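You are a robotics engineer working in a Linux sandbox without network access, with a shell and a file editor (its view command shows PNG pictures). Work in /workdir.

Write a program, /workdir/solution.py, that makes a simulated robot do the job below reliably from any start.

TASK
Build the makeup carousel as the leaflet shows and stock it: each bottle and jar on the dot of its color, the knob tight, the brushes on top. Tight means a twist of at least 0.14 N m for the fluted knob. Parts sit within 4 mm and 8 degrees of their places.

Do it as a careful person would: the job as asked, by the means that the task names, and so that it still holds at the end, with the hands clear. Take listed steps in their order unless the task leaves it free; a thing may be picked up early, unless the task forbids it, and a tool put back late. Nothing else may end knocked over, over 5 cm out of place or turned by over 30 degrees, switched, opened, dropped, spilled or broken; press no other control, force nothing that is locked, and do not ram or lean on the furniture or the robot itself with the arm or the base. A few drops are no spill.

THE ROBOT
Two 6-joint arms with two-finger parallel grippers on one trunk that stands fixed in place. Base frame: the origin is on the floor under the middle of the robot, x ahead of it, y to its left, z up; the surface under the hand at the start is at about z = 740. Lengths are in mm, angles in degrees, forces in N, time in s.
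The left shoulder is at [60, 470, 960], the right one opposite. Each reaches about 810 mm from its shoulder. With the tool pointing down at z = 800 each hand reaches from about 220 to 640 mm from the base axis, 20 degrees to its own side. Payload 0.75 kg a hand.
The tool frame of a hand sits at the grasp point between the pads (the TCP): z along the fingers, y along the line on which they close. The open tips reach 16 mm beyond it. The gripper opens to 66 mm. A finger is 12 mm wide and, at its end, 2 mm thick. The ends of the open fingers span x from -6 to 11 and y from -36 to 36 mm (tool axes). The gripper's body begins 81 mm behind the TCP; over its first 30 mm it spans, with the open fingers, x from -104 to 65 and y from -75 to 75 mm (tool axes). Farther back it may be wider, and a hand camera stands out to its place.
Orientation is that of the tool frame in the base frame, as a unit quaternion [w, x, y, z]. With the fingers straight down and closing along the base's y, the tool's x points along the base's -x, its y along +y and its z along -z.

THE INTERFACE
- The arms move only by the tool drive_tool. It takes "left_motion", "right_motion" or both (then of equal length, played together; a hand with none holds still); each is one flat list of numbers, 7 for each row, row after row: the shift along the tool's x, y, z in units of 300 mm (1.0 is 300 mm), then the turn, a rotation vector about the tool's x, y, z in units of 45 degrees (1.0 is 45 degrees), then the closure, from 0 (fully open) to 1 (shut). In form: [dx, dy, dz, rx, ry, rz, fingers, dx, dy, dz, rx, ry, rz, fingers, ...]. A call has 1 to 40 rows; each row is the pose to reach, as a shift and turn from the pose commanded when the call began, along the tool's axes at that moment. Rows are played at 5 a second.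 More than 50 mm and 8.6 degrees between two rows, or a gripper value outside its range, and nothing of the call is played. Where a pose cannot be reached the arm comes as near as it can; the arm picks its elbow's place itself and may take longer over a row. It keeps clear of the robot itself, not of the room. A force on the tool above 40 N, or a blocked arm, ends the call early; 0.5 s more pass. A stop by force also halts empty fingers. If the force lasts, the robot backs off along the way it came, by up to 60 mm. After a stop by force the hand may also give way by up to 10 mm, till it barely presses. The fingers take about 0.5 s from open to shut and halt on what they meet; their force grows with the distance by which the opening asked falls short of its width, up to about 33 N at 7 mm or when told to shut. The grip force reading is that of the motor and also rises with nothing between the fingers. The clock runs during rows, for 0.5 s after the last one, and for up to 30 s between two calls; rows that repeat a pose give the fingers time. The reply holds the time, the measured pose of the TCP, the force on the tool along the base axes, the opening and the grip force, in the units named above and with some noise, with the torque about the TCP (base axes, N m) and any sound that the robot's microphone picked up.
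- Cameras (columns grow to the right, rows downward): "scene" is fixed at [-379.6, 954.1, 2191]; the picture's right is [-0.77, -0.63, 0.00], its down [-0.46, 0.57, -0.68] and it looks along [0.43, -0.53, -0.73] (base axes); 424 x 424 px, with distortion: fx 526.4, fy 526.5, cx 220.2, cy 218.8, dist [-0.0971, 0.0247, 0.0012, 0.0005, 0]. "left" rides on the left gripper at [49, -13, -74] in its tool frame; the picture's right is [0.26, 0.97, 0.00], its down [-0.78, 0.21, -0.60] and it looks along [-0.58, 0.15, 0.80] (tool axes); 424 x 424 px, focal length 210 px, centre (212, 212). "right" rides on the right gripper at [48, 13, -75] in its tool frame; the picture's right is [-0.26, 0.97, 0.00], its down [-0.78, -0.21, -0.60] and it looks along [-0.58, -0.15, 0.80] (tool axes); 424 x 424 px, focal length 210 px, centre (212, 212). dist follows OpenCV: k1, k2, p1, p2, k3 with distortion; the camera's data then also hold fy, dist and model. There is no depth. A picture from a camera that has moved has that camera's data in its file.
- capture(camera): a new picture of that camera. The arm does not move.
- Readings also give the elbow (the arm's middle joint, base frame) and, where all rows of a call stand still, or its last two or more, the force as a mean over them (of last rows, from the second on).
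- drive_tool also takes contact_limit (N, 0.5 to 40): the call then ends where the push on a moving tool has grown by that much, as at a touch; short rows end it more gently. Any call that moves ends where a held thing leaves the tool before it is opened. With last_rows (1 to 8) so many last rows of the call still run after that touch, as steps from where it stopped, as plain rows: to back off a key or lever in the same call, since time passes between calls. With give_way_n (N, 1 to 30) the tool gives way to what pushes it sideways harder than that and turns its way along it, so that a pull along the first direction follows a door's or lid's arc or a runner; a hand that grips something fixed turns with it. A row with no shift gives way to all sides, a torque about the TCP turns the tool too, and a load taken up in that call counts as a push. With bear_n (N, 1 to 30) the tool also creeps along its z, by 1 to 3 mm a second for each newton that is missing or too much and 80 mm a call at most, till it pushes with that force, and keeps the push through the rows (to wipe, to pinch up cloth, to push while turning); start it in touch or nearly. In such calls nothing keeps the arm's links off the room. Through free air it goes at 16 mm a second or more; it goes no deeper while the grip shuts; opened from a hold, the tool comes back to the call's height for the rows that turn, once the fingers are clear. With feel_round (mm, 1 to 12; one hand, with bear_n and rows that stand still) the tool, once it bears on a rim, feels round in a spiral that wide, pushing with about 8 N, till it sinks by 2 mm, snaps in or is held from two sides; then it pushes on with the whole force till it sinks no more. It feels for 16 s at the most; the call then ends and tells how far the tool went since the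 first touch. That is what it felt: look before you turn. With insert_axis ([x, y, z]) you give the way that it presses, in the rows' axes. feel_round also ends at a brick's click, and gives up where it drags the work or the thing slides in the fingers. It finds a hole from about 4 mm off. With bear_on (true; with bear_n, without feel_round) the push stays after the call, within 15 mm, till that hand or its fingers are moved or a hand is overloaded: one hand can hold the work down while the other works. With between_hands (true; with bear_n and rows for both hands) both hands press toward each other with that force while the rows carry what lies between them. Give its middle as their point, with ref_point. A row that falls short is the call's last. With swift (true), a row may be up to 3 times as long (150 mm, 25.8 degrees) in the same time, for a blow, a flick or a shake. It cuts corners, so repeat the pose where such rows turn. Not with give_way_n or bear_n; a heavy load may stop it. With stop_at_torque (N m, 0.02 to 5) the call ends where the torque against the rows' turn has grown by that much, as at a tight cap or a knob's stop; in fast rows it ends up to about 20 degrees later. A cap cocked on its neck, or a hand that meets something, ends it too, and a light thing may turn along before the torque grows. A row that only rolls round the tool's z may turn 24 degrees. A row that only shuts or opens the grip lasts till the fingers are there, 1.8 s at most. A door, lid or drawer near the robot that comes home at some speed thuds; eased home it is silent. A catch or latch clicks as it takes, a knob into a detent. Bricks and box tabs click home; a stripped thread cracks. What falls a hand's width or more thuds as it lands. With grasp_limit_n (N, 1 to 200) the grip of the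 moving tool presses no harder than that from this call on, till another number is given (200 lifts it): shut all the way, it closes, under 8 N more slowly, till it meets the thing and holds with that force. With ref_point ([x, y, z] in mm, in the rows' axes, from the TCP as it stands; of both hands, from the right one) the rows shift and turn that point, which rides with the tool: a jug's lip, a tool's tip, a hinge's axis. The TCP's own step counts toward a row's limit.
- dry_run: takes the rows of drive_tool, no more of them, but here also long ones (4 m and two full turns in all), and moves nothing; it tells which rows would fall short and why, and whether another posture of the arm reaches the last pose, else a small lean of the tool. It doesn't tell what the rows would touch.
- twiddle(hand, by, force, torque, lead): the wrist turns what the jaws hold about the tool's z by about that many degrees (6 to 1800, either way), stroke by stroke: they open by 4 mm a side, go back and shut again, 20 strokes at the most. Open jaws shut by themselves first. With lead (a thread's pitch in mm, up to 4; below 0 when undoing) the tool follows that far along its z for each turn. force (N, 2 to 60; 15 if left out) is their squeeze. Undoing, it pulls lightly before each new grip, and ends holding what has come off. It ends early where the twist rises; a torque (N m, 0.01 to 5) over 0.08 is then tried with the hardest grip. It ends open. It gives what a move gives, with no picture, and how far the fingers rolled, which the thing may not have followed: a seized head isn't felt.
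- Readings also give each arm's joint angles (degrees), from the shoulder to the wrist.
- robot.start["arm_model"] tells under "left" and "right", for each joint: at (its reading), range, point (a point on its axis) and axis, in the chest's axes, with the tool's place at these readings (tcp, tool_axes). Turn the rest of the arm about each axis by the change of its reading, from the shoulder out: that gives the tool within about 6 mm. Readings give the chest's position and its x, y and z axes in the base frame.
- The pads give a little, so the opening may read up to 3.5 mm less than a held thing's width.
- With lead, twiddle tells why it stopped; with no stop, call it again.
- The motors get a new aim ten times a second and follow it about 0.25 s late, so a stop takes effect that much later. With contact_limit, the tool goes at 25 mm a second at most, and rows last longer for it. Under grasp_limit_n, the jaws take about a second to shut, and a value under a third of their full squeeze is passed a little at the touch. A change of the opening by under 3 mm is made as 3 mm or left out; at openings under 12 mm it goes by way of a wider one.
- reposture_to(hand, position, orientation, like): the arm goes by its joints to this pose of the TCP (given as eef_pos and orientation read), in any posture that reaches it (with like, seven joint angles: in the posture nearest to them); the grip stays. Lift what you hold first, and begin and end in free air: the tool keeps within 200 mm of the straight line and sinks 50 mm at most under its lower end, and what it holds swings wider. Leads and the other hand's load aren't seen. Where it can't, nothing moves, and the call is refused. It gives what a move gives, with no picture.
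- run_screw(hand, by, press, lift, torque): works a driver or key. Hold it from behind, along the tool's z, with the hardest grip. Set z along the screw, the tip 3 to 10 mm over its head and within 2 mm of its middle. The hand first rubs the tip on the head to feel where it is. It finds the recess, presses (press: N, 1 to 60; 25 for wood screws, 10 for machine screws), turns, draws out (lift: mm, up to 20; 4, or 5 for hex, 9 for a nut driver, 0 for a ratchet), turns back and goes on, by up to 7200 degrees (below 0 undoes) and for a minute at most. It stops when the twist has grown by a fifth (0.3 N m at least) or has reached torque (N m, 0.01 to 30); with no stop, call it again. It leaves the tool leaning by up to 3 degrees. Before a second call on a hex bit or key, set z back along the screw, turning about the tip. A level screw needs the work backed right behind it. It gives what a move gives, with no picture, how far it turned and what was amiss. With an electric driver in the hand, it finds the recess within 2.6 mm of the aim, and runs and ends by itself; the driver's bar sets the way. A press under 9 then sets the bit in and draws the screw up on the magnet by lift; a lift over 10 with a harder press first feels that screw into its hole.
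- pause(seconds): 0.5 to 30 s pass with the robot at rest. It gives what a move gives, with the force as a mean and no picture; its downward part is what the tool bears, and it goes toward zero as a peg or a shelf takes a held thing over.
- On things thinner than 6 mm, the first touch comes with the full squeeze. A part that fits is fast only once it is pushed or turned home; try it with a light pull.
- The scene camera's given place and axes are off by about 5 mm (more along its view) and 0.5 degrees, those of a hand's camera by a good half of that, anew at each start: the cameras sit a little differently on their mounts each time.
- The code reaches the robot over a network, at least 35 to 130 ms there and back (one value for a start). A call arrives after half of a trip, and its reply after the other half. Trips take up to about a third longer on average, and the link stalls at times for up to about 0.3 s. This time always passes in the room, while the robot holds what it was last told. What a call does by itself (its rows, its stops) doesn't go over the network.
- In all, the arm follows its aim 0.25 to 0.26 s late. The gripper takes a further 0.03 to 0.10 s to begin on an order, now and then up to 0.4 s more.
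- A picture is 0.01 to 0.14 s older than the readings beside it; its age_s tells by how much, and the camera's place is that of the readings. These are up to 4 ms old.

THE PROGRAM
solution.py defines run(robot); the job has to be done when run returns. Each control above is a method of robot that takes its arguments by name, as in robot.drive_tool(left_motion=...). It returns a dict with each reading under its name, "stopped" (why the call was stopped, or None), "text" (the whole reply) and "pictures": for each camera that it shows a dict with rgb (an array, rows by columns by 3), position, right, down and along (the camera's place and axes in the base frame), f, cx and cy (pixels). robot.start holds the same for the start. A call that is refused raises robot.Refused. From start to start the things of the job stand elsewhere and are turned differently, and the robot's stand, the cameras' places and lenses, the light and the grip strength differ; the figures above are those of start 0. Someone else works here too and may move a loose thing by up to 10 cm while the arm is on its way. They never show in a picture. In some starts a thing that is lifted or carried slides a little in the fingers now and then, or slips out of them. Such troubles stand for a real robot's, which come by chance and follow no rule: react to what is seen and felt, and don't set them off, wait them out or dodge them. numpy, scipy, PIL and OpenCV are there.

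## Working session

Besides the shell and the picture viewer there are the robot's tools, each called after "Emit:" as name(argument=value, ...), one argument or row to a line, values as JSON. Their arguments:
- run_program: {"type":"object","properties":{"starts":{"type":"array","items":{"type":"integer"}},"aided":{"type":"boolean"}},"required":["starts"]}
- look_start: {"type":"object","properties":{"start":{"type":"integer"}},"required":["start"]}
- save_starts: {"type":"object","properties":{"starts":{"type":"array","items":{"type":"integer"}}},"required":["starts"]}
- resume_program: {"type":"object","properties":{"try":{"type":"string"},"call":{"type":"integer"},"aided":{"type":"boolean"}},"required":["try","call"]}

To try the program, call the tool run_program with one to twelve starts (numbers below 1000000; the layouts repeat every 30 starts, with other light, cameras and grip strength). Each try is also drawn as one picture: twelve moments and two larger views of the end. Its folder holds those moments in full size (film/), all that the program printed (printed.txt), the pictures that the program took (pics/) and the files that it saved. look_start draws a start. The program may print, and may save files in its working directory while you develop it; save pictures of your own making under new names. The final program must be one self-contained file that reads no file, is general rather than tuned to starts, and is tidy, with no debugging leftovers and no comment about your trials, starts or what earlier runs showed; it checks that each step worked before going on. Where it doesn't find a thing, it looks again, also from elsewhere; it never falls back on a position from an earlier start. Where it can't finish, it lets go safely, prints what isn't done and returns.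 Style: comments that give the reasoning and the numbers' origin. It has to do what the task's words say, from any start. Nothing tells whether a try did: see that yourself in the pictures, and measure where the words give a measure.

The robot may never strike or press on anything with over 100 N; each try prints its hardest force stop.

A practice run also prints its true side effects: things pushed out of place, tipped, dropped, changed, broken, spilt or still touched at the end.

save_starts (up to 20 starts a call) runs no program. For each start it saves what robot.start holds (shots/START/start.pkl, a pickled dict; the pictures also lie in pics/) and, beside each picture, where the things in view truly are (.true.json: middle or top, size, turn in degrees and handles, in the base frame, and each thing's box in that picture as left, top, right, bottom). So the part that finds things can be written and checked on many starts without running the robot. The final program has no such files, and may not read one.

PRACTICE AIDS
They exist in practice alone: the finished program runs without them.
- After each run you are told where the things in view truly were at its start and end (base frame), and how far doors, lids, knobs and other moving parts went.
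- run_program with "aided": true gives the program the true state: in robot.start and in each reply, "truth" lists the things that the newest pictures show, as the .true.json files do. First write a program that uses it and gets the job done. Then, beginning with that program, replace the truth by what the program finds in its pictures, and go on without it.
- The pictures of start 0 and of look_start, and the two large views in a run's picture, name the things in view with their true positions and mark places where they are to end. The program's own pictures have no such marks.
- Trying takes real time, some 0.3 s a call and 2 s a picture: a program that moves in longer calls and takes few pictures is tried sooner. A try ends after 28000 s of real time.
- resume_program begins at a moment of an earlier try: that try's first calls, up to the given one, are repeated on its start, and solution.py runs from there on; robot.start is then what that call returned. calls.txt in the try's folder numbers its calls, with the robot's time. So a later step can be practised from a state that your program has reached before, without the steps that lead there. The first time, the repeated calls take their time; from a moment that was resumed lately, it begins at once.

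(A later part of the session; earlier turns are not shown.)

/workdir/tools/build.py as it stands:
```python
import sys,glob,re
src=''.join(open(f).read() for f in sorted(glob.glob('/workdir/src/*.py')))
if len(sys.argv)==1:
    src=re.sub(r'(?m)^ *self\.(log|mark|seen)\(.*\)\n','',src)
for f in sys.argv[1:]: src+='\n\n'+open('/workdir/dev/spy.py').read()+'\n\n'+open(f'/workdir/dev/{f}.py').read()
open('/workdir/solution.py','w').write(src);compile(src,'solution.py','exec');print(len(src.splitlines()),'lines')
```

```bash
cd /workdir; cat src/k_hands.py
```

```text
# ------------------------------------------------------------------------------- looking

def rest_pose(side):
    return leaning((300, -470 * MIRROR[side], 1080), 0, 0)


# The right hand's views for the survey (x, y, z, yaw, tilt), mirrored for the left one. They
# cover the table between them, and differ in every joint, which the calibration needs.
VIEWS = ((260, -440, 1030, 15, -10), (420, -480, 1090, 105, -20), (480, -500, 1090, 90, -10),
         (400, -500, 1040, -30, 0), (360, -380, 1060, 15, -20), (340, -260, 1030, 15, -20),
         (460, -180, 1060, -60, -10), (360, -60, 1000, 60, -10), (260, -100, 1030, 30, -10))
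RESTING = (6, 6, 0.15, 0.1, 0.1, 4)   # spreads of a thing that can only have slid and turned
# Of an outline in its right place, 0.65 and more lies on edges; in a wrong place, under 0.5.
SEEN = 0.56
GLIMPSE = 0.08   # a smaller share of an outline tells nothing


class Eyes:
    """Moves the hand cameras about, and keeps the world model true to their pictures."""

    def __init__(self, robot):
        self.world = World()
        self.arms = left, right = Arm(robot, "left"), Arm(robot, "right")
        left.mate, right.mate = right, left
        self.planner = Planner(self.world, self.arms)

    def tour(self, arm, aside=0):
        """Pictures of an arm's half of the table, taken from high above anything on it."""
        s, pictures = MIRROR[arm.side], []
        for x, y, z, yaw, tilt in VIEWS:
            T = leaning((x - abs(aside) / 2, y * s, z), (yaw + aside) * s, tilt)
            arm.track(swing(arm.q, arm.reading_for(T)))
            pictures.append(arm.look())
        arm.track(swing(arm.q, arm.reading_for(rest_pose(arm.side))))
        return pictures

    def survey(self, aside):
        """Calibrates both arms and finds the kit, with the views turned aside by some degrees."""
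        for arm in self.arms:
            arm.calibration = Calibration(arm.side)
            arm.track(swing(arm.q, arm.reading_for(rest_pose(arm.side))))
        tours = [self.tour(arm, aside) for arm in self.arms]
        own_fingers = [finger_sighting(tour, OPEN) for tour in tours]
        adjust(own_fingers, {})
        pictures = tours[0] + tours[1]
        for p in pictures:
            p.cover_fingers(OPEN)
        sightings, places = colour_sightings(pictures)
        adjust(own_fingers + sightings, places)
        # The landmarks' edges sharpen the calibration enough to tell the smaller things apart.
        for kinds in (LANDMARKS, KIT):
            missing = self.world.search(kinds, pictures)
            self.world.refine(pictures, own_fingers)
        if missing:
            raise Trouble("not found: " + ", ".join(kind.name for kind in missing))
        self.world.table = Table(pictures, self.world.things)
        self.world.unpack_rack()

    def park(self, arm):
        if norm(arm.T[:2, 3] - rest_pose(arm.side)[:2, 3]) > 40 or arm.T[2, 3] < 1040:
            arm.track(self.planner.route(arm, rest_pose(arm.side)))

    def travel(self, arm, T):
        if arm.mate.closure < 1:
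            self.park(arm.mate)
        arm.track(self.planner.route(arm, T))

    def view(self, arm, point, distance, turned=0):
        """A picture of a point from above."""
        self.travel(arm, self.planner.viewpoint(arm, point, distance, turned))
        arm.open_to(OPEN)
        return arm.look()

    def spot(self, thing, picture, span=3, enough=SEEN):
        """Corrects the place of a thing at rest. Returns whether it is there, or None if it is hidden."""
        fit = self.world.sight(thing, picture, span, RESTING)
        if fit.visible > GLIMPSE and fit.match < 0.7 and thing.kind in (TURNTABLE, DECK):
            # These turn at a touch, with all that is on them.
            before = thing.local
            self.world.find_turn(thing, [picture], np.arange(-44, 45, 2), 5)
            fit = max(fit, self.world.sight(thing, picture, 5, RESTING), key=evidence)
            thing.local = before
        self.log("spot", thing.name, offset(thing.T, picture.camera @ fit.T)[[0, 1, 2, 5]], round(fit.match, 2), round(fit.visible, 2))
        if fit.visible < GLIMPSE:
            return None
        if fit.match > enough:
            thing.slide(picture.camera @ fit.T)
        return fit.match > enough

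    def find_near(self, thing, least):
        """Looks for a thing round its last place, standing or toppled. Returns whether it was found."""
        arm, last, pictures = self.planner.nearer_arm(thing.spot), np.array([*thing.disc[0], TABLE_Z]), []
        for turned in (0, 70, -70):
            pictures.append(self.view(arm, last, 330, turned))
            if not thing.lies and self.spot(thing, pictures[-1], 6, 0.7):
                return True
            if len(pictures) > 1 and self.world.locate(thing, pictures, least, lost=True):
                if any(self.spot(thing, p, 6) for p in self.world.best_views(thing, pictures)[:1]):
                    return True
        return False

    def find_again(self, thing):
        """Like find_near, and then all over the table, which leaves fewer things to take it for."""
        if self.find_near(thing, 0.3):
            return True
        for arm in self.arms:
            self.park(arm)
        pictures = self.tour(self.arms[0]) + self.tour(self.arms[1])
        return self.world.locate(thing, pictures, 0.15, lost=True) and self.find_near(thing, 0.2)

    def see_rack(self, rack):
        """Looks how the dividers stand: one that has fallen back may lean as far as its slot lets it.
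        Returns whether the rack is still in its place."""
        arm = self.planner.nearer_arm(rack.spot)
        pictures = [self.view(arm, rack.T[:3, 3], 300, turned) for turned in (0, 70)]
        if not any(self.spot(rack, p, 6) for p in pictures):
            return False
        for divider in self.world.riders(rack):
            poses, scores = [divider.home.T @ nudge((0, 0, 0, lean, 0, 0)) for lean in (0, -6, 6)], 0
            for p in pictures:
                others = self.world.in_the_way(divider, p.camera)
                scores += np.array([s for s, _ in p.search(DIVIDER.shape, inverse(p.camera) @ poses, 1, others)])
            divider.put(poses[scores.argmax()], rack)
            self.log("lean", round(lean_of(divider.T)), scores)
        return True

    def gauge(self, arm, thing):
        """Takes out what height error the survey has left, by how big a wide part looks from close
        by. Returns the pictures."""
        pictures = [self.view(arm, thing.T[:3, 3], 220, turned) for turned in (50, -50)]
        fits = [(p, self.world.sight(thing, p, 6, (5, 5, 5, 1, 1, 4))) for p in pictures]
        poses = [p.camera @ fit.T for p, fit in fits if fit.match > SEEN]
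        self.log("gauge", arm.side, [(round((p.camera @ f.T)[2, 3] - thing.T[2, 3], 1), round(f.match, 2)) for p, f in fits])
        if poses:
            arm.calibration.sag += np.clip(np.mean([T[2, 3] for T in poses]) - thing.T[2, 3], -4, 4)
        self.spot(thing, pictures[-1], 6)
        return pictures

    def post(self, arm, seat):
        """A hand sees its own divider edge on. This posts the other hand where it sees its face."""
        helper, guide = arm.mate, seat.guide
        T = self.planner.lookout(helper, arm, seat)
        if T is None:
            return
        self.travel(helper, T)
        helper.open_to(OPEN)
        across, along = helper.look(), arm.look()
        for picture in (across, along):
            self.spot(guide, picture, 4)
        # The arms' calibrations differ by a millimetre or two. What both see takes that out.
        fit, top = self.world.sight(guide, across, 4, (3, 3, 1.5, 0.2, 0.2, 0.5)), UP * seat.entry
        helper.skew = across.skew = (carry(guide.T, top) - carry(across.camera @ fit.T, top)) * (fit.match > SEEN)
        self.log("post", helper.skew, round(fit.match, 2), round(fit.visible, 2))
        if self.see_held(arm, across) is not None:
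            self.see_held(arm, along)

    def fit_held(self, arm, picture, spreads, may_slide=True):
        """Corrects how the load lies in the fingers, within spreads in the tool's axes. Returns by
        how much (mm) its foot was off, or None if it is not to be made out."""
        thing, about = arm.held, inverse(arm.held.local) @ pose(PAD)
        expected, others = inverse(picture.camera) @ thing.T, self.world.in_the_way(thing, picture.camera)
        fit = picture.fit(thing.kind.shape, expected, firmness(spreads, about), others, (6, 4, 3, 2, 1.5, 1.5))
        self.log("held", picture.calibration.side, offset(expected @ about, fit.T @ about), round(fit.match, 2), round(fit.visible, 2))
        if fit.visible < GLIMPSE:
            return 0.0
        # Between flat pads it can slide two ways and swing about the line on which they close.
        for far, good in ((9, 0.72), (21, 0.6)):
            if may_slide and fit.match < good:
                slides = itertools.product(range(-far, far + 1, 3), range(-6, 22, 3), range(-15 - far, 16 + far, 4))
                poses = [thing.T @ about @ nudge((x, 0, z, 0, swung, 0)) @ inverse(about) for x, z, swung in slides]
                if not thing.kind.grip.period:   # held by a round cap, it can also twist
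                    poses += [thing.T @ upright(0, 0, 0, by) for by in range(-42, 45, 6)]
                best = self.world.sight_among(thing, picture, poses, 3, firmness(np.maximum(spreads, (4, 0, 4, 0, 5, 0)), about))
                self.log("slid?", offset(expected @ about, best.T @ about), round(best.match, 2), round(best.visible, 2))
                fit = best if best.match > 0.65 and evidence(best) > 1.2 * evidence(fit) else fit
        if fit.match < 0.45:
            return None
        thing.put(picture.camera @ fit.T, arm)
        return norm(offset(expected, fit.T)[:3])

    def see_held(self, arm, picture):
        """Like fit_held, with each camera trusted for what it can tell."""
        if arm.held.kind is not DIVIDER:
            return self.fit_held(arm, picture, (0.7, 0.4, 0.3, 0.5, 1.5, 1.5))
        if picture.calibration is not arm.calibration:
            return self.fit_held(arm, picture, (2, 0.02, 2, 0.02, 3, 0.02))
        return self.fit_held(arm, picture, (0.02, 0.4, 0.02, 0.5, 0.02, 1.5), may_slide=False) or 0.0

    def see_pressing(self, arm, seat):
        """Looks how the load lies while it may press on its seat. Returns the nudge of its lead from
        where that belongs, and by how many degrees the push rocks the carousel."""
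        picture, guide, lead = arm.watcher.look(), seat.guide, pose(arm.held.kind.lead)
        self.see_held(arm, picture)
        T = guide.T
        if guide.kind in (TURNTABLE, DECK):
            # It rocks about the edge of the glide ring, by up to 5 degrees.
            ring = self.world.one(RING)
            pivot = upright(*ring.spot, ring.T[2, 3] + RING.height, heading((seat.T @ lead)[:2, 3] - ring.spot))
            pivot = pivot @ pose((RING.radius, 0, 0))
            poses = [pivot @ nudge((0, 0, 0, 0, rock, 0)) @ inverse(pivot) @ spun(T, yaw)
                     for rock in (0, 2.5, 5) for yaw in (-3, 0, 3)]
            fit = self.world.sight_among(guide, picture, poses, 2, firmness((2, 2, 0.3, 1, 2, 4), inverse(T) @ pivot))
            self.log("rocked", offset(T, picture.camera @ fit.T), round(fit.match, 2), round(fit.visible, 2))
            if fit.visible > GLIMPSE:
                T = picture.camera @ fit.T if fit.match > SEEN else T
        lie = offset(T @ inverse(guide.T) @ seat.T @ lead, arm.held.T @ lead)
        self.log("lie", lie, round(lean_of(T), 1), arm.reply[arm.side + "_force"])
        return lie, lean_of(T)

    def see_seated(self, thing, picture):
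        """Whether a picture shows a thing in its seat (True), amiss near it (its pose) or not at all (None)."""
        seat, radius = thing.seat, thing.ball[1]
        if thing.kind is DIVIDER and abs(unit(picture.camera[:3, 3] - thing.ball[0]) @ thing.T[:3, 1]) < 0.25:
            return None   # edge on
        self.spot(seat.guide, picture)
        fit = self.world.sight(thing, picture, 2, (0.7, 0.7, 4, 0.7, 0.7, 2))
        if fit.match < 0.68 and fit.visible > GLIMPSE:
            leans = np.arange(-3, 4) * min(8, 200 / radius)
            poses = [raised(thing.T, height) @ nudge((0, 0, 0, a, b, c)) for height, a, b, c in itertools.product(
                np.linspace(0, min(seat.entry + 2, 24), 3), leans, leans, leans[::3] if thing.kind.period else [0])]
            amiss = self.world.sight_among(thing, picture, poses, 6, firmness((3, 3, 4, 4, 4, 6)))
            fit = amiss if evidence(amiss) > 1.2 * evidence(fit) else fit
        T = picture.camera @ fit.T
        d = offset(thing.T, T)
        self.log("after", d, round(fit.match, 2), round(fit.visible, 2))
        if fit.match < 0.6 or fit.visible < GLIMPSE:
            return None
        # The turntable is judged by its height alone: it hides the foot, which may have been pushed.
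        aside = norm(d[:2]) * (thing.kind is not TURNTABLE)
        return True if aside < 4.5 and d[2] < min(6, seat.entry / 2) and lean_of(T) < 6 else T


# ------------------------------------------------------------------------------ handling

class Hands(Eyes):
    """Picks things up and sets them down."""

    def confirm(self, thing, picture, span):
        # Seen edge on, a divider hardly shows its place. What it stands in does, if less sharply.
        shown, enough = (thing.parent, 0.45) if thing.kind is DIVIDER else (thing, SEEN)
        # Some views show only faint edges. What was found there time and again needs less proof.
        if not self.spot(shown, picture, span, max(enough - 0.06 * (len(thing.tried) - 1), 0.35)):
            raise Trouble("the %s is not where it was" % thing.name)

    def pick(self, thing, plan):
        arm, width = plan.arm, thing.kind.grip.width
        T = thing.T @ plan.grasp
        thing.tried.append(T)
        depth = thing.depth(T)
        behind = T @ pose((0, 0, max(depth + 50, TRAVEL_Z - T[2, 3] + 17) / T[2, 2]))
        direct = lean_of(T) > 135 and strain(arm.calibration.reading_for(behind)) < np.inf
        if direct:
            self.travel(arm, behind)
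            arm.open_to(OPEN)
        self.confirm(thing, arm.look() if direct else self.view(arm, thing.T[:3, 3], 260), 8)
        over = raised(thing.T @ plan.grasp, depth + 12)
        if direct:
            arm.line(over, 15)
        else:
            self.travel(arm, over)
        self.confirm(thing, arm.look(), 5)
        arm.open_to(plan.opening)
        T = thing.T @ plan.grasp
        arm.line(raised(T, depth + 3), 15)
        arm.line(T, 8)
        arm.settle(T, PAD, (1.2, 1.2, 1.3, 2, 2, 2), 4)
        arm.shut()
        self.log("grip", arm.gap, offset(T, arm.T))
        if not max(width - 4, 1.2) < arm.gap < width + 2:
            arm.open_to(plan.opening)
            raise Trouble("the fingers missed the " + thing.name)
        # The fingers have centred it between them, and squared it up if it has flat sides.
        miss = carry(inverse(arm.T) @ T, PAD) - PAD
        thing.parent, thing.local = arm, pose(miss * (1, 0, 1)) @ inverse(plan.grasp)
        arm.held, thing.tried = thing, []

    def at(self, arm, seat, height):
        """The tool's pose that holds its load so far above a seat."""
        return raised(seat.T @ inverse(arm.held.local), height)

    def height(self, arm, seat):
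        return arm.held.T[2, 3] - seat.T[2, 3]

    def aim(self, arm, seat):
        """Looks at the load and at its seat. Returns by how much the load had slid, or None."""
        picture = arm.watcher.look()
        slid = self.see_held(arm, picture)
        if seat.guide and self.spot(seat.guide, picture, 4) is False and seat.guide.parent is None:
            raise Trouble("the %s is not where it was" % seat.guide.name)
        return slid

    def bring(self, arm, seat):
        """Brings the load over a seat and looks at both. Returns the seat, turned to suit the arm."""
        for _ in range(3):
            turned = self.planner.best_turn(arm, seat)
            if turned is None:
                raise Trouble("the %s cannot be set down the way it lies in the fingers" % arm.held.name)
            self.travel(arm, self.at(arm, turned, seat.entry + 25))
            if grooved(arm.held, seat):
                self.post(arm, turned)
            slid = self.aim(arm, seat)
            if slid is None and seat.host:
                raise Trouble("the %s does not lie in the fingers as it should" % arm.held.name)
            if slid is None or slid < 6:
                break
        return turned

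    def enter(self, arm, seat):
        """Gets the load started in its seat. The joints scatter by about as much as the seats
        forgive, so it may land on the rim: then it is lifted and tried again, a little aside."""
        thing, hover = arm.held, seat.entry + 3
        for attempt in range(14):
            # The golden angle spreads the later tries evenly round the aim.
            aside = turn(2, 137.5 * attempt)[:, 0] * seat.play / 2 * np.sqrt(max(attempt - 2, 0))
            if grooved(thing, seat):   # the groove is 7 mm deep, and the column's top is in the way behind it
                aside += min(1.5 + 0.5 * attempt, 3) * seat.T[:3, 0]
            arm.line(shifted(self.at(arm, seat, hover), aside), 8)
            if attempt:
                self.aim(arm, seat)
            over = shifted(self.at(arm, seat, hover), aside)
            arm.settle(over, carry(thing.local, thing.kind.lead), (0.8, 0.8, 2, 1.5, 1.5, 2), 3)
            for push in (0, 4):
                goal = max(seat.entry - seat.chamfer - 2.5, -1.5) - push
                arm.line(raised(over, goal - hover), 4, free=False)
                lie, rock = self.see_pressing(arm, seat)
                if askew(lie, seat):
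                    break
                if lie[2] < seat.inside:
                    return
                if lie[2] > seat.entry - 2 or rock > 2.5:
                    break
            hover = np.clip(lie[2] + 3, hover, seat.entry + 10)   # clear of what it has met
        raise Trouble("the %s does not go into its place" % thing.name)

    def lower(self, arm, seat):
        """Lowers the load until the seat bears it. Where it sticks, it is eased, and turned a little."""
        for stalls, wiggle in enumerate((0, 0, 1.2, -1.2, 2.4, -2.4)):
            height, before = self.height(arm, seat), np.inf
            while 1.5 < height < before - 4:
                before, goal = height, max(height - 10, -2.1)
                T = spun(self.at(arm, seat, goal), wiggle, carry(seat.T, arm.held.kind.lead))
                arm.line(T, 5, free=False)
                height = self.height(arm, seat)
                self.log("lowered", round(goal), offset(seat.T, arm.held.T), arm.reply[arm.side + "_force"])
            if height < 3.5 or (seat.host is None and stalls):
                break
            arm.line(self.at(arm, seat, np.clip(seat.inside - 2, height + 3, height + 10)), 6, free=False)
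            self.realign(arm, seat)
        arm.relax()

    def realign(self, arm, seat):
        """Looks again, part way down, and lines a divider up with its grooves."""
        self.aim(arm, seat)
        if grooved(arm.held, seat):
            T = self.at(arm, seat, self.height(arm, seat))
            arm.settle(T, carry(arm.held.local, DIVIDER.lead), (1.5, 1.5, 4, 2, 2, 0.8), 2)

    def release(self, arm, T, parent=None):
        """Lets go of the load, which is then at T, and rises clear of it."""
        thing, arm.held = arm.held, None
        thing.put(T, parent)
        arm.open_to(thing.kind.grip.width + 9)
        arm.line(raised(arm.T, max(thing.depth(arm.T), 0) + 21), 12)

    def set_down(self, arm, seat):
        """Sets the load on the table."""
        seat = self.bring(arm, seat)
        arm.line(self.at(arm, seat, 6), 10)
        self.lower(arm, seat)
        self.release(arm, pose((*arm.held.spot, seat.T[2, 3]), seat.T[:3, :3]))

    def insert(self, arm, seat):
        """Puts the load into a seat. Returns the seat, as it was turned."""
        seat = self.bring(arm, seat)
        try:
            self.enter(arm, seat)
            if grooved(arm.held, seat):
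                # Sliding down the column, it can turn the carousel, and would then miss its second
                # groove, which is 15 mm high.
                self.lower(arm, seat._replace(local=raised(seat.local, 23)))
                self.realign(arm, seat)
            self.lower(arm, seat)
            lie, _ = self.see_pressing(arm, seat)
            # What sticks in the last part of the way drops home as the fingers open.
            if lie[2] > min(seat.inside, 10) or (lie[2] > 3.5 and askew(lie, seat)):
                raise Trouble("the %s sticks" % arm.held.name)
        except Trouble:
            if arm.grips:
                raise
            # It has left the fingers right over its seat. The check will show where it went.
        self.release(arm, seat.T, seat.host)
        return seat


def grooved(thing, seat):
    """Whether a thing is a divider on its way into the carousel."""
    return thing.kind is DIVIDER and seat.host is not None and seat.host.kind is TURNTABLE


def askew(lie, seat):
    """Whether a part lies too far aside or leans too much to be in its seat. The taller that is, the
    more an error of a degree or two in the carousel's lean adds to the measure."""
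    return norm(lie[:2]) > 4 + seat.entry / 35 or norm(lie[3:5]) > 7
```

```bash
cd /workdir; cat src/l_job.py
```

```text
# -------------------------------------------------------------------------------- the job

COMFORT = 4.0   # plans that cost more are at the edge of the reach: the thing is moved nearer first
THREAD = 6.9    # how far above the deck the knob rests on the stud before it is turned
STROKE = 150    # how far the wrist rolls each way to turn the knob
TIGHT = 0.2     # N m: the 0.14 that is asked for, and twice the error of the wrist's measure


class Job(Hands):
    """The steps of the leaflet."""

    def __init__(self, robot):
        super().__init__(robot)
        self.tight = False
        self.patience = 40   # troubles in all; steps lie within steps, and their tries would multiply

    def persist(self, step, thing, *details):
        """Does a step; after a trouble, puts things in order, looks again and tries anew."""
        for attempt in range(7):
            try:
                if attempt:
                    self.recover(thing)
                return step(thing, *details)
            except Trouble as trouble:
                print("Try %d with the %s: %s." % (attempt + 1, thing.name, trouble))
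                self.seen()
            self.patience -= 1
            if self.patience <= 0:
                break
        raise Trouble("the %s would not go into its place" % thing.name)

    def recover(self, thing):
        for arm in self.arms:
            if not (arm.grips and arm.held is thing and thing.home):   # a divider is hard to put back
                self.empty(arm)
        if thing.home and thing.parent is thing.home.host:
            found = self.see_rack(thing.parent) or self.find_again(thing.parent)
        else:
            found = thing.parent is not None or self.find_again(thing)
        if not found:
            raise Trouble("the %s is not to be found" % thing.name)

    def empty(self, arm):
        """Frees a hand, whether it still has its load or has lost it."""
        thing = arm.held
        if thing and not arm.grips and thing.home:   # anywhere else, a divider is too flat to be taken
            self.release(arm, thing.home.T, thing.home.host)
        elif thing and not arm.grips:
            self.release(arm, upright(*thing.spot, TABLE_Z, yaw_of(thing.T)))
        elif thing and thing.home:
            self.insert(arm, thing.home)
        elif thing:
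            seats = (seat for seat in self.planner.parking(thing, arm, arm) if self.planner.best_turn(arm, seat))
            seat = next(seats, None)
            if seat is None:
                raise Trouble("there is no place to put the " + thing.name)
            self.set_down(arm, seat)

    def stow(self, thing, seat=None, avoid=()):
        """Puts a thing elsewhere on the table; with a seat, where an arm can take it on to that."""
        way = self.planner.stowage(thing, seat, avoid) or (thing.lies and self.planner.relaying(thing))
        if not way:
            self.make_room(thing)
            raise Trouble("there was no way to move the " + thing.name)
        plan, parking = way
        self.log("stow", thing.name, plan.arm.side, round(plan.cost, 1), parking.T[:2, 3], round(180 - lean_of(plan.grasp)))
        self.pick(thing, plan)
        self.set_down(plan.arm, parking)

    def make_room(self, thing):
        """Takes away the neighbour that hems a thing in the most: the nearer and taller, the more."""
        middle, avoid = thing.disc[0], [(thing.disc[0], 85)]   # the hand is 160 mm wide
        others = [t for t in self.world.loose() if t is not thing and t.kind not in (FOOT, EMPTY_RACK)]
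        for other in sorted(others, key=lambda t: norm(t.spot - middle) - t.kind.radius - t.kind.height / 2)[:3]:
            if self.planner.stowage(other, None, avoid):
                return self.persist(self.stow, other, None, avoid)

    def prepare(self, thing, seat):
        """A plan that takes a thing to a seat, after standing it up or moving it nearer if need be."""
        for _ in range(2):
            if thing.lies:
                self.stow(thing, seat)
        plan = None if thing.lies else self.planner.plan(thing, seat)
        if thing.parent is None and (plan is None or plan.cost > COMFORT):
            self.stow(thing, seat)
            plan = self.planner.plan(thing, seat)
        if plan is None:
            raise Trouble("neither arm can bring the %s to its place" % thing.name)
        self.log("plan", thing.name, plan.arm.side, round(plan.cost, 1), round(180 - lean_of(plan.grasp)))
        return plan

    def place_foot(self, foot):
        """Clears a site that both arms reach well, and slides the foot there."""
        spot, blockers = self.planner.site()
        for thing in blockers:
            self.persist(self.stow, thing)
        if norm(spot - foot.spot) > 1:
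            seat = Seat(None, upright(*spot, TABLE_Z))
            plan = self.planner.plan(foot, seat, lift=30)
            if plan is None:
                raise Trouble("neither arm can move the foot")
            arm = plan.arm
            self.pick(foot, plan)
            try:
                # An outstretched arm cannot lift it, but takes off some of its weight.
                seat = self.planner.best_turn(arm, seat, lift=30) or seat
                arm.line(raised(arm.T, 4), 4, free=False)
                arm.line(self.at(arm, seat, 4), 7, free=False)
                arm.line(self.at(arm, seat, 0), 4, free=False)
                self.log("slid", offset(seat.T, foot.T), arm.reply[arm.side + "_force"])
            finally:
                self.release(arm, upright(*foot.spot, TABLE_Z, yaw_of(foot.T)))
            if not self.spot(foot, arm.look(), 8) or norm(spot - foot.spot) > 15:
                raise Trouble("the foot has not come along")
        self.planner.keep_clear = [(foot.spot, TURNTABLE.radius + 25)]

    def check_foot(self, arm, foot):
        """Looks at the foot with the arm whose load is going to hide it."""
        if not self.spot(foot, self.view(arm, foot.T[:3, 3], 260), 8):
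            if not self.find_again(foot):
                raise Trouble("the foot is not to be found")
            self.persist(self.place_foot, foot)
            raise Trouble("the foot had been moved")

    def fit(self, thing, seat):
        """Takes a thing, from wherever it is, into its seat, and checks that it is there."""
        arm = thing.parent if thing.parent in self.arms else self.planner.nearer_arm(thing.spot)
        if thing.seat is None:
            if arm.held and not self.planner.best_turn(arm, seat):
                self.empty(arm)
            if arm.held is None:
                plan = self.prepare(thing, seat)
                arm = plan.arm
                if seat.guide.kind is FOOT and thing.parent is None:
                    self.check_foot(arm, seat.guide)
                self.pick(thing, plan)
            thing.seat = self.insert(arm, seat)
        self.check_seated(arm, thing)

    def check_seated(self, arm, thing):
        seat, amiss = thing.seat, []
        for turned in (None, 60, -60, 0):
            picture = arm.watcher.look() if turned is None else self.view(arm, thing.ball[0], 210, turned)
            verdict = self.see_seated(thing, picture)
            if verdict is True:
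                return
            amiss += [] if verdict is None else [verdict]
        thing.seat = None
        if len(amiss) > 1:
            thing.put(amiss[-1], seat.host)
            raise Trouble("the %s does not sit right" % thing.name)
        thing.put(upright(*thing.spot, TABLE_Z))
        if not thing.home and self.find_again(thing):
            raise Trouble("the %s has fallen onto the table" % thing.name)
        thing.seat = seat
        thing.put(seat.T, seat.host)
        print("The %s was put in its place, but cannot be made out there." % thing.name)

    def fit_all(self, things, seats):
        """Fills seats with things that are all alike."""
        things, seats = list(things), list(seats)
        while things:
            plans = [[self.planner.plan(thing, seat) for seat in seats] for thing in things]
            costs = np.array([[plan.cost if plan else 100 for plan in row] for row in plans])
            # Of the best pairing, the hardest pair that has a plan goes first, while there is room.
            i, j = max(zip(*linear_sum_assignment(costs)), key=lambda pair: costs[pair] % 100)
            thing = things.pop(i)
            self.persist(self.fit, thing, seats.pop(j))
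            self.mark(thing.name)

    def pockets(self, turntable):
        """The pocket for each kind of bottle and jar, by the colour of its dot."""
        tints = self.world.dot_colours([p for arm in self.arms for p in self.gauge(arm, turntable)])
        if any(tint is None for tint in tints):
            raise Trouble("not all dots are to be seen")
        self.log("dots", np.array(tints).ravel())
        seats = {}
        for kinds in (JARS, LACQUERS, [PERFUME], FOUNDATIONS):
            order = [i for i, (_, name) in enumerate(POCKETS) if kinds[0].name.endswith(name)]
            if len(order) == 2:
                # 1 if the two dots differ just as the two paints do, -1 if the other way round.
                paints = np.subtract(*(PAINTS[kind.name.split()[0]] for kind in kinds))
                sign = (tints[order[0]] - tints[order[1]]) @ paints / (paints @ paints)
                self.log("order", round(sign, 2))
                if abs(sign) < 0.3:
                    raise Trouble("two dots look alike")
                order = order if sign > 0 else order[::-1]
            for kind, i in zip(kinds, order):
                seats[kind] = Seat(turntable, upright(*POCKETS[i][0], FLOOR), kind.period, POCKET_TOP - FLOOR, turntable)
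        return seats

    @contextlib.contextmanager
    def braced(self, arm):
        """An arm pinches a divider meanwhile, so that the carousel cannot turn."""
        divider, grasp = self.planner.brace(arm)
        self.travel(arm, divider.T @ grasp @ pose((0, 0, -70)))
        arm.open_to(OPEN)
        self.spot(self.world.one(TURNTABLE), arm.look())
        arm.open_to(BRACE_GAP)
        try:
            arm.line(divider.T @ grasp @ pose((0, 0, -25)), 10)
            arm.line(divider.T @ grasp, 6)
            arm.settle(divider.T @ grasp, PAD, (2, 2, 3, 3, 3, 3), 2)
            arm.shut()
            self.log("brace", arm.gap, 180 - lean_of(grasp))
            if not 1.2 < arm.gap < 6:
                raise Trouble("the fingers missed the divider")
            yield
        finally:
            arm.open_to(BRACE_GAP)
            arm.line(divider.T @ grasp @ pose((0, 0, -70)), 10)

    def knob_height(self, knob, picture):
        """Sees how far above the deck the knob is on its stud."""
        deck, fits = knob.parent, []
        # Screwing down in a hand that stays put, the knob may draw the column and the deck up.
        seen = picture.camera @ self.world.sight(deck, picture, 4, (5, 5, 3, 0.5, 0.5, 4)).T
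        deck.slide(seen)
        for height in (-1, 3, THREAD):
            knob.local = upright(0, 0, DECK_FLOOR + height)
            fits.append(self.world.sight(knob, picture, 1, (0.5, 0.5, 2, 0.5, 0.5, 5)))
        fit = max(fits, key=evidence)
        z = (picture.camera @ fit.T)[2, 3]
        knob.local = upright(0, 0, z - deck.T[2, 3])
        self.log("knob", round(z - seen[2, 3] - DECK_FLOOR, 1), round(fit.match, 2), round(seen[2, 3] - deck.T[2, 3], 1))
        if fit.match < 0.5:
            raise Trouble("the knob is not on its stud")
        return z - seen[2, 3] - DECK_FLOOR

    def stroke(self, arm, friction, step):
        """Turns the knob as far as the wrist goes. Returns whether it has become tight."""
        twists = [0]
        while arm.aim[5] < STROKE:
            # Once it bears on the deck, the twist grows by up to 0.025 N m a degree.
            angle = min(arm.aim[5] + (4 if twists[-1] > 0.07 else step), STROKE + 8)
            twists.append(arm.roll(angle) - friction)
            self.log("twist", round(arm.aim[5]), round(twists[-1], 2))
            # A weak grip may slip before it gets to TIGHT, and then keeps its twist a long way.
            if min(twists[-2:]) > TIGHT or min(twists[-6:]) > TIGHT - 0.035:
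                return True
        return False

    def tighten(self, knob):
        helper, arm = self.arms

        def on_knob(above):
            q = arm.reading_for(leaning(carry(knob.T, UP * (KNOB.grip.points[0][2] + PAD[2] + above)), 0, 0))
            return arm.calibration.tool(np.r_[q[:5], -STROKE])

        self.park(arm)
        with self.braced(helper):
            self.travel(arm, on_knob(45))
            arm.open_to(KNOB.grip.width + 18)
            try:
                friction = np.median([arm.roll(angle - STROKE) for angle in range(10, 80, 10)])
                self.log("friction", round(friction, 3))
                arm.roll(-STROKE)
                height = self.knob_height(knob, arm.look())
                arm.line(on_knob(0), 8)
                for _ in range(16):   # twice as many strokes as the thread is long
                    arm.settle(on_knob(0), PAD * (0, 0, 1), (1.7, 1.7, 3, 1.5, 1.5, 10), 3)
                    arm.shut()
                    tight = self.stroke(arm, friction, 43 if height > 2.5 else 12)
                    arm.roll(arm.q[5])
                    if tight:   # this seats the column, in case it was drawn up
                        arm.line(raised(arm.T, -4), 4, free=False)
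                        arm.relax()
                    arm.open_to(KNOB.grip.width + 14)
                    arm.roll(-STROKE)
                    height = self.knob_height(knob, arm.look())
                    if tight and height < 1.5:
                        knob.seat, self.tight = knob.seat._replace(local=knob.local), True
                        return
                raise Trouble("the knob does not get tight")
            finally:
                arm.open_to(KNOB.grip.width + 14)
                arm.line(raised(arm.T, 45), 12)
                self.park(arm)

    def find_kit(self):
        for aside in (0, 20, -20):
            try:
                return self.survey(aside)
            except Trouble as trouble:
                print("Looking over the table: %s." % trouble)
        raise Trouble("the kit is not all to be found")

    def build(self):
        self.find_kit()
        self.mark("survey")
        one, every = self.world.one, self.world.all
        foot, turntable, column, deck = one(FOOT), one(TURNTABLE), one(COLUMN), one(DECK)
        self.persist(self.place_foot, foot)
        self.mark("foot")
        self.fit_all(every(RING), [Seat(foot, upright(0, 0, 14), 0, 37, foot, 2.6)])
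        # Turned so that the left hand can later hold a divider with an easy wrist.
        yaw = heading(SHOULDER["left"][:2] - foot.spot) - 52 - yaw_of(foot.T)
        self.fit_all([turntable], [Seat(foot, upright(0, 0, 26, yaw), 90, 25, foot, 2.6)])
        for kind, seat in self.persist(self.pockets, turntable).items():
            self.fit_all(every(kind), [seat])
        self.fit_all([column], [Seat(turntable, upright(0, 0, FLOOR), 90, 32, turntable)])
        grooves = [upright(0, 0, 0, yaw) @ upright(60.5, 0, FLOOR) for yaw in range(0, 360, 90)]
        self.fit_all(every(DIVIDER), [Seat(turntable, T, 360, 100, turntable, chamfer=3.5) for T in grooves])
        self.fit_all([deck], [Seat(column, upright(0, 0, 102), 90, 5, turntable)])
        self.fit_all(every(KNOB), [Seat(deck, upright(0, 0, DECK_FLOOR + THREAD), 0, 7.2, deck)])
        self.persist(self.tighten, one(KNOB))
        self.mark("tight")
        self.fit_all(every(BRUSH), [Seat(deck, upright(*at, DECK_FLOOR), 0, 13, deck, chamfer=4.5) for at in CUPS])
        for brush in every(BRUSH):   # a hand may have brushed against one of the earlier ones
            self.persist(self.fit, brush, brush.seat)

    def leave(self):
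        """Empties both hands and takes them clear."""
        for arm in self.arms:
            try:
                self.empty(arm)
            except Trouble:
                if arm.held:   # straight down, onto whatever is there
                    with contextlib.suppress(Trouble):
                        self.lower(arm, Seat(None, pose((*arm.held.spot, TABLE_Z), arm.held.T[:3, :3])))
                    self.release(arm, arm.held.T)
        for arm in self.arms:
            if self.world.table:
                self.park(arm)

    def undone(self):
        """What is not done yet."""
        if self.world.table is None:
            return ["nothing is built"]
        parts = [t.name for t in self.world.things if t.seat is None and t.kind not in (FOOT, EMPTY_RACK)]
        return ["the %s is not in its place" % name for name in parts] + ["the knob is not tight"] * (not self.tight)


def run(robot):
    job = Job(robot)
    for phase in (job.build, job.leave):
        try:
            phase()
        except Exception as trouble:   # whatever it is, the hands still have to let go
            print("Giving up: %s." % trouble)
    print("Not done: " + "; ".join(job.undone()) + "." if job.undone() else "The carousel is built and stocked.")
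```

```bash
cd /workdir; python3 tools/build.py; cat tools/lie.py; cat tools/lib.py; cat tools/dry.py; cat v/h2.py; cat dev/slip.py; cat dev/drop.py | head -70
```

```text
2581 lines
"""planning only: how often a toppled thing can be stood up"""
from dry import *
def rests(kind):
    t=TOPPLED[kind];pass
    return [r for p,rs in t for r in rs]
def trial(n,seed):
    j=Dry(n);w=j.world;rs=np.random.RandomState(n*100+seed)
    for t in w.things: t.tried=[]
    kinds=[*LACQUERS,*FOUNDATIONS,PERFUME,COLUMN,BRUSH,BRUSH,KNOB];kind=kinds[rs.randint(len(kinds))]
    th=w.all(kind);th=th[rs.randint(len(th))];at=th.spot.copy()
    spot,_=j.planner.site();j.planner.keep_clear=[(spot,TURNTABLE.radius+25)]
    for _ in range(200):
        a=rs.uniform(0,360);r=rests(kind);d=rs.uniform(25,90)
        th.put(upright(*(at+turn(2,a+rs.normal()*20)[:2,0]*d),TABLE_Z,a)@r[rs.randint(len(r))])
        b=moved_balls(th.T,kind.balls)
        if w.clearance(b,[th])>1 and b[:,0].min()>185: break
    j.seen=lambda:tb.append([f.name for f in traceback.extract_tb(sys.exc_info()[2])][2:]);tb=[];said=[];globals()['print']=0
    import builtins;pr=builtins.print;builtins.print=lambda *a:said.append(a[0][a[0].index(':')+2:][:40])
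    desc=(n,seed,kind.name,th.ball[0][:2].round(),round(wrap(heading(th.T[:2,2])-heading(th.spot-SHOULDER[j.planner.nearer_arm(th.spot).side][:2]))),round(norm(th.spot-SHOULDER[j.planner.nearer_arm(th.spot).side][:2])))
    def step(t):
        for _ in range(2):
            if t.lies: j.stow(t)
        if t.lies: raise Trouble('still lies')
    j.find_again=lambda t:True
    try: j.persist(step,th);ok=True
    except Trouble: ok=False
    builtins.print=pr;del globals()['print']
    return ok,desc,j.out,sorted(set(said)),sorted(j.warn)[:2]+(tb[-1] if not ok else [])
if __name__=='__main__':
    good=tot=0
    for n in range(int(sys.argv[1]),30,2):
        for seed in range(int(sys.argv[2])):
            t0=time.time();ok,desc,out,said,warn=trial(n,seed);good+=ok;tot+=1
            if not ok or warn: print(ok,*desc,*out[:4],said,warn,round(time.time()-t0),flush=True)
    print(good,'of',tot)
import sys,pickle,glob,time,json
sys.path.insert(0,'/workdir/tools')
from mont import mont
exec(compile(''.join(open(f).read() for f in sorted(glob.glob('/workdir/src/*.py'))),'/workdir/v/all.py','exec'))
open('/workdir/v/all.py','w').write(''.join(open(f).read() for f in sorted(glob.glob('/workdir/src/*.py'))))
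np.set_printoptions(linewidth=200,suppress=True,precision=2)
def draw(p,items,size=620,box=None,gamma=.8):
    px=np.vstack([p.outline(m[s],T)[0] for sh,T in items for m,s in [p.visible(sh,T)]]+[np.zeros((0,2))])
    if box is None: c=(px.min(0)+px.max(0))/2;r=(px.max(0)-px.min(0)).max()/2+8
    else: c=np.array(box[:2],float);r=box[2]
    z=size/2/r;M=np.array([[z,0,size/2-z*c[0]],[0,z,size/2-z*c[1]]])
    im=cv2.warpAffine((255*(np.asarray(p.data['rgb'])[...,::-1]/255)**gamma).astype('u1'),M,(size,size),flags=cv2.INTER_CUBIC)
    for q in px: cv2.circle(im,tuple(np.rint((q*z+M[:,2])*16).astype(int)),14,(0,0,255),-1,cv2.LINE_AA,4)
    return im
def survey_pictures(L):
    cal={s:Calibration(s) for s in SHOULDER};P=[];S0=[]
    for side in cal:
        S=[s for s in L["shots"] if s[0]==side];d=dict(S[0][3]["pictures"][side]);d["rgb"]=np.mean([s[3]["pictures"][side]["rgb"] for s in S],0)
        f=Picture(d,None,None).fit(fingers_shape(S[0][2]),inverse(camera_mount(side)),firmness(Calibration.SPREAD[12:]),reaches=(24,16,10,6,4,3,2,1.5,1.5))
        S0.append(Sighting(cal[side],S[0][1],None,f))
    adjust(S0,{})
    for side,q,gap,r in L["shots"]:
        p=Picture(r["pictures"][side],cal[side],q);p.cover_fingers(gap);P.append(p)
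    return cal,P,S0
def load(run):
    f=open(f'/workdir/runs/{run}/log.pkl','rb');x=pickle.load(f);n=int(run.split('start')[1])
    if isinstance(x,dict): return dict(x,n=n)
    L=dict(log=[x],states={},base=0,n=n)
    while 1:
        try: x=pickle.load(f)
        except Exception: return L
        L['states'].update(x) if isinstance(x,dict) else L['log'].append(x)
def truth(L):
    out={}
    for n,kw,r in L['log']:
        for t in r.get('truth') or []: out[(t['name'],*t['centre'])]=t
    return list(out.values())
exec(open('/workdir/dev/spy.py').read())
def state(run,key): return load_state(load(run)['states'][key][1],None)
def shots(run,h=None):
    """{call number: Picture} with the calibration of the run's last state"""
    L=load(run);h=h or load_state(list(L['states'].values())[-1][1],None);cal={a.side:a.calibration for a in h.arms};out={};last=L['log'][0][2]
    for i,(n,kw,r) in enumerate(L['log']):
        if n=='capture' and kw['camera']!='scene':
            s=kw['camera'];p=Picture(r['pictures'][s],cal[s],read_joints(s,last));p.gap=last[s+'_finger_gap'];p.cover_fingers(p.gap);out[i+L['base']]=p
        elif 'time' in r and 'left_eef_pos' in r: last=r
    return out
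def bgr(p): return np.asarray(p.data['rgb'])[...,::-1].astype('u1').copy()
"""whole job, planning only, on the true layouts"""
from t10 import *
import traceback,os
class Robot:
    Refused=KeyError
class DryArm(Arm):
    def __init__(s,side):
        s.side=side;s.skew=None;s.mate=None;s.calibration=Calibration(side);s.held=None;s.gap=66;s.q=solve_joints(side,rest_pose(side));s.closure=0;s.aim=s.q;s.bias=np.zeros(6)
        s.reply=collections.defaultdict(int);s.width=4
    def track(s,readings,free=True):
        for q in readings:
            assert np.isfinite(q).all()
            if q[2]<8 or q[1]>69.8 or abs(q[5])>173 or q[4]>124 or q[4]<6 or abs(q[3])>130: s.job.warn.add('limit %s %s'%(s.job.now,q.round()//10*10))
        if np.abs(np.diff([s.q]+list(readings),axis=0)).max()>25: s.job.warn.add('jump '+s.job.now)
        s.q=readings[-1];s.job.rows+=len(readings)
    def open_to(s,gap): s.closure=1-min(gap,OPEN)/OPEN;s.gap=gap if gap else s.width-1
    def shut(s,f=0): s.open_to(0)
    def relax(s): pass
    def roll(s,a): return 0
    def look(s): return None
    def take_aim(s): pass
class Dry(Job):
    def __init__(s,n):
        h=load_state(open('/workdir/v/sv%d.pkl'%n,'rb').read(),None);s.world=h.world;s.arms=[DryArm('left'),DryArm('right')]
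        for a,b in zip(s.arms,h.arms): a.calibration=b.calibration;a.calibration.values[1]+=float(os.environ.get("SH",0));a.q=a.reading_for(rest_pose(a.side))
        s.planner=Planner(s.world,s.arms);s.tight=False;s.out=[];s.warn=set();s.rows=0;s.now=''
        for a in s.arms: a.job=s
        s.arms[0].mate,s.arms[1].mate=s.arms[::-1]
    def survey(s,a): pass
    def seen(s): raise
    def gauge(s,arm,t):
        for a in(50,-50): s.view(arm,t.T[:3,3],220,a)
        return []
    def mark(s,k): pass
    def log(s,*a):
        if a[0] in('plan','stow'): s.out.append('%s%s:%s%.0f'%('>'*(a[0]=='stow'),a[1].split()[-1][:3],a[2][0],a[3]))
    def spot(s,*a): return True
    def see_held(s,*a): return 0
    def realign(s,*a): pass
    def post(s,arm,seat):
        T=s.planner.lookout(arm.mate,arm,seat)
        if T is None: s.warn.add('no lookout');return
        cam=(T@camera_mount('left'))[:3,3]-carry(seat.T,(0,0,100));s.out.append('[%d %.2f]'%(norm(cam),abs(unit(cam)@seat.T[:3,1])));s.travel(arm.mate,T)
    def pick(s,thing,plan): s.now=thing.name;plan.arm.width=thing.kind.grip.width;super().pick(thing,plan)
    def release(s,arm,*a): super().release(arm,*a);arm.width=4
    def see_pressing(s,*a): return np.zeros(6),0
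    def lower(s,arm,seat): arm.line(s.at(arm,seat,0));return 0
    def check_seated(s,*a): pass
    def knob_height(s,*a): return 0
    def stroke(s,*a): return True
World.dot_colours=lambda s,p:[np.array(PAINTS[k]) for k in 'yellow teal purple red blue tan brown'.split()[::1]]
if __name__=='__main__':
    for n in map(int,sys.argv[1:]):
        t0=time.time();j=Dry(n);err=''
        try: j.build()
        except Trouble as e: err='TROUBLE %s %s %s'%(j.now,e,[f.name for f in traceback.extract_tb(e.__traceback__)][2:])
        except Exception: err=traceback.format_exc()[-600:]
        f=j.world.one(FOOT).spot;print(n,[round(norm(f-SHOULDER[s][:2])) for s in SHOULDER],*j.out,j.rows,round(time.time()-t0),sorted(j.warn)[:3] or '',err,flush=True)
import sys;sys.path.insert(0,'/workdir/tools')
from lib import *
import re,os
for d in sorted(glob.glob('/workdir/runs/0[34][0-9]_start*')):
    run=os.path.basename(d)
    if run[:3] in('037',) or not os.path.exists(d+'/log.txt') or not os.path.exists(d+'/log.pkl'): continue
    lines=open(d+'/log.txt').read().splitlines()
    tests=[int(l.split()[0]) for l in lines if 'TEST' in l];ev=[(int(l.split()[0]),l) for l in lines if 'slipped out' in l and 'SAY' in l and not any(0<int(l.split()[0])-t<12 for t in tests)]
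    if not ev: continue
    grips=[int(l.split()[0]) for l in lines if l.split()[1:2]==['grip']]
    L=load(run)
    for n,l in ev:
        g=max(x for x in grips if x<=n)
        r0=L['log'][g][2]
        for side in('left','right'):
            if r0[side+'_finger_gap']<60 and r0[side+'_grip_force']>5:
                k=next((i for i in range(g,n+1) if 'time' in L['log'][i][2] and L['log'][i][2].get('stopped')),n)
                r=L['log'][k][2]
                print(run,l.split('the ')[1][:16],k-g,np.round(np.subtract(r[side+'_eef_pos'],r0[side+'_eef_pos'])),r[side+'_finger_gap'],str(r['stopped'])[:60])
def run(robot):
    def body(robot):
        rs=np.random.RandomState(int(abs(np.asarray(robot.start['pictures']['scene']['rgb']).sum()))%10**6);done=set()
        class Slippy(Job):
            def pick(s,thing,plan):
                Job.pick(s,thing,plan);arm=plan.arm
                p={BRUSH:.2,DIVIDER:.25,KNOB:.4,COLUMN:.4,DECK:.3,FOOT:0}.get(thing.kind,.12)
                if thing not in done and rs.rand()<p:
                    done.add(thing);h=rs.uniform(10,40) if rs.rand()<.65 else rs.uniform(40,110)
                    s.log('TEST drop',thing.name,round(h),round(180-lean_of(plan.grasp)))
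                    T=arm.T;depth=thing.depth(T);arm.line(raised(T,h),20);arm.open_to(arm.gap+7);held,arm.held=arm.held,None
                    try: arm.line(raised(T,max(h+20,depth+12,85)),20)
                    finally: arm.held=held;arm.shut()
                    if not arm.grips: raise Trouble('the %s slipped out of the fingers'%thing.name)
        Slippy.__qualname__='Slippy';globals()['Slippy']=Slippy
        job=Slippy(robot)
        for phase in (job.build,job.leave):
            try: phase()
            except Trouble as trouble: print("Giving up: %s."%trouble)
        print("Not done: "+"; ".join(job.undone()) if job.undone() else "The carousel is built and stocked.")
    harness(robot,body)
def tell(job,robot,thing):
    r=robot.capture(camera='scene');word=thing.name.split()[-1]
    job.log('TRUTH',[(t['name'],t['centre'],t.get('yaw'),t.get('tilt')) for t in r.get('truth') or [] if word in t['name'] and norm(np.subtract(t['centre'][:2],thing.spot))<220],'MODEL',thing.ball[0],round(lean_of(thing.T)))
def drop(job,thing,plan,h,tilt,rs):
    job.pick(thing,plan);arm=plan.arm
    arm.line(raised(arm.T,h),20)
    a=rs.uniform(0,6.28)
    if tilt: arm.line(arm.T@nudge((0,0,0,tilt*np.cos(a),tilt*np.sin(a),0)),20)
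    arm.open_to(OPEN);arm.line(raised(arm.T,40),20,free=False) if 0 else None
    held,arm.held=arm.held,None;held.local=held.local
    arm.line(raised(arm.T,60),20);arm.shut();arm.held=held
def run(robot):
    def body(robot):
        job=Job(robot);job.find_kit();job.mark('survey');w=job.world
        rs=np.random.RandomState(int(abs(w.one(FOOT).spot[0])*10))
        kinds=[LACQUERS[rs.randint(2)],FOUNDATIONS[rs.randint(2)],PERFUME,COLUMN,BRUSH,KNOB,JARS[rs.randint(2)]]
        for i in rs.permutation(len(kinds))[:5]:
            thing=w.all(kinds[i])[0];n=[0];h,tilt=rs.uniform(40,110),rs.uniform(15,30)+25*(kinds[i] in JARS or kinds[i] is KNOB)
            def step(thing):
                n[0]+=1
                if n[0]==1:
                    drop(job,thing,job.planner.stowage(thing)[0],h,tilt,rs);tell(job,robot,thing)
                    raise Trouble('dropped')
                tell(job,robot,thing);job.mark('found')
                for _ in range(2):
                    if thing.lies: job.stow(thing)
                if thing.lies: raise Trouble('still lies')
                if not job.spot(thing,job.view(job.planner.nearer_arm(thing.spot),thing.T[:3,3],260),8): raise Trouble('does not stand')
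            job.log('TEST',thing.name,round(h),round(tilt))
            try: job.persist(step,thing);job.log('RESULT ok',thing.name,n[0])
            except Trouble as e:
                job.log('RESULT failed',thing.name,e)
                for arm in job.arms:
                    if arm.held: job.release(arm,arm.held.T)
            tell(job,robot,thing);job.mark('tested')
        for thing,h in zip(rs.permutation(w.all(DIVIDER))[:2],(rs.uniform(20,45),rs.uniform(45,120))):
            try:
                plan=job.planner.plan(thing,thing.home);job.log('TEST divider',round(h),round(180-lean_of(plan.grasp)))
                drop(job,thing,plan,h,0,rs);job.release(plan.arm,thing.home.T,thing.home.host);tell(job,robot,thing)
                for a in(0,70,-70): job.view(plan.arm,thing.T[:3,3],300,a)
                job.mark('divider')
            except Trouble as e: job.log('RESULT divider',e)
    harness(robot,body)
```

```bash
cd /workdir; python3 v/h2.py 2>&1 | tail -40; cd tools; (timeout 500 python3 lie.py 0 5 > ../v/lie0.txt 2>&1 &) ; timeout 500 python3 lie.py 1 5 > ../v/lie1.txt 2>&1; sleep 20; cut -c1-230 ../v/lie0.txt ../v/lie1.txt
```

```text
039_start68 perfume:  1 [ 1.  1. 86.] 0.0 stopped in row 6 (right hand): the held thing left the tool;
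039_start68 turntable:  1 [  2.   2. 101.] 0.0 stopped in row 11 (left hand): the held thing left the tool;
039_start87 deck:  1 [ 2. -1. 91.] 0.0 stopped in row 6 (right hand): the held thing left the tool;
040_start75 glide ring:  2 [ 1. -1. 94.] 0.0 stopped in row 6 (right hand): the held thing left the tool;
040_start75 yellow jar:  1 [ 1. -2. 93.] 0.0 stopped in row 6 (right hand): the held thing left the tool;
040_start75 brown foundation 1 [ 1. -3. 85.] 0.0 stopped in row 5 (right hand): the held thing left the tool;
041_start61 tan foundation:  1 [ 1.  1. 81.] 0.0 stopped in row 5 (right hand): the held thing left the tool;
041_start88 teal jar:  1 [ -0.  -4. 144.] 0.0 stopped in row 9 (right hand): the held thing left the tool;
Traceback (most recent call last):
  File "/workdir/tools/lie.py", line 33, in <module>
    t0=time.time();ok,desc,out,said,warn=trial(n,seed);good+=ok;tot+=1
  File "/workdir/tools/lie.py", line 25, in trial
    try: j.persist(step,th);ok=True
  File "/workdir/v/all.py", line 2292, in persist
    self.patience -= 1
AttributeError: 'Dry' object has no attribute 'patience'
Traceback (most recent call last):
  File "/workdir/tools/lie.py", line 33, in <module>
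    t0=time.time();ok,desc,out,said,warn=trial(n,seed);good+=ok;tot+=1
  File "/workdir/tools/lie.py", line 25, in trial
    try: j.persist(step,th);ok=True
  File "/workdir/v/all.py", line 2292, in persist
    self.patience -= 1
AttributeError: 'Dry' object has no attribute 'patience'
```

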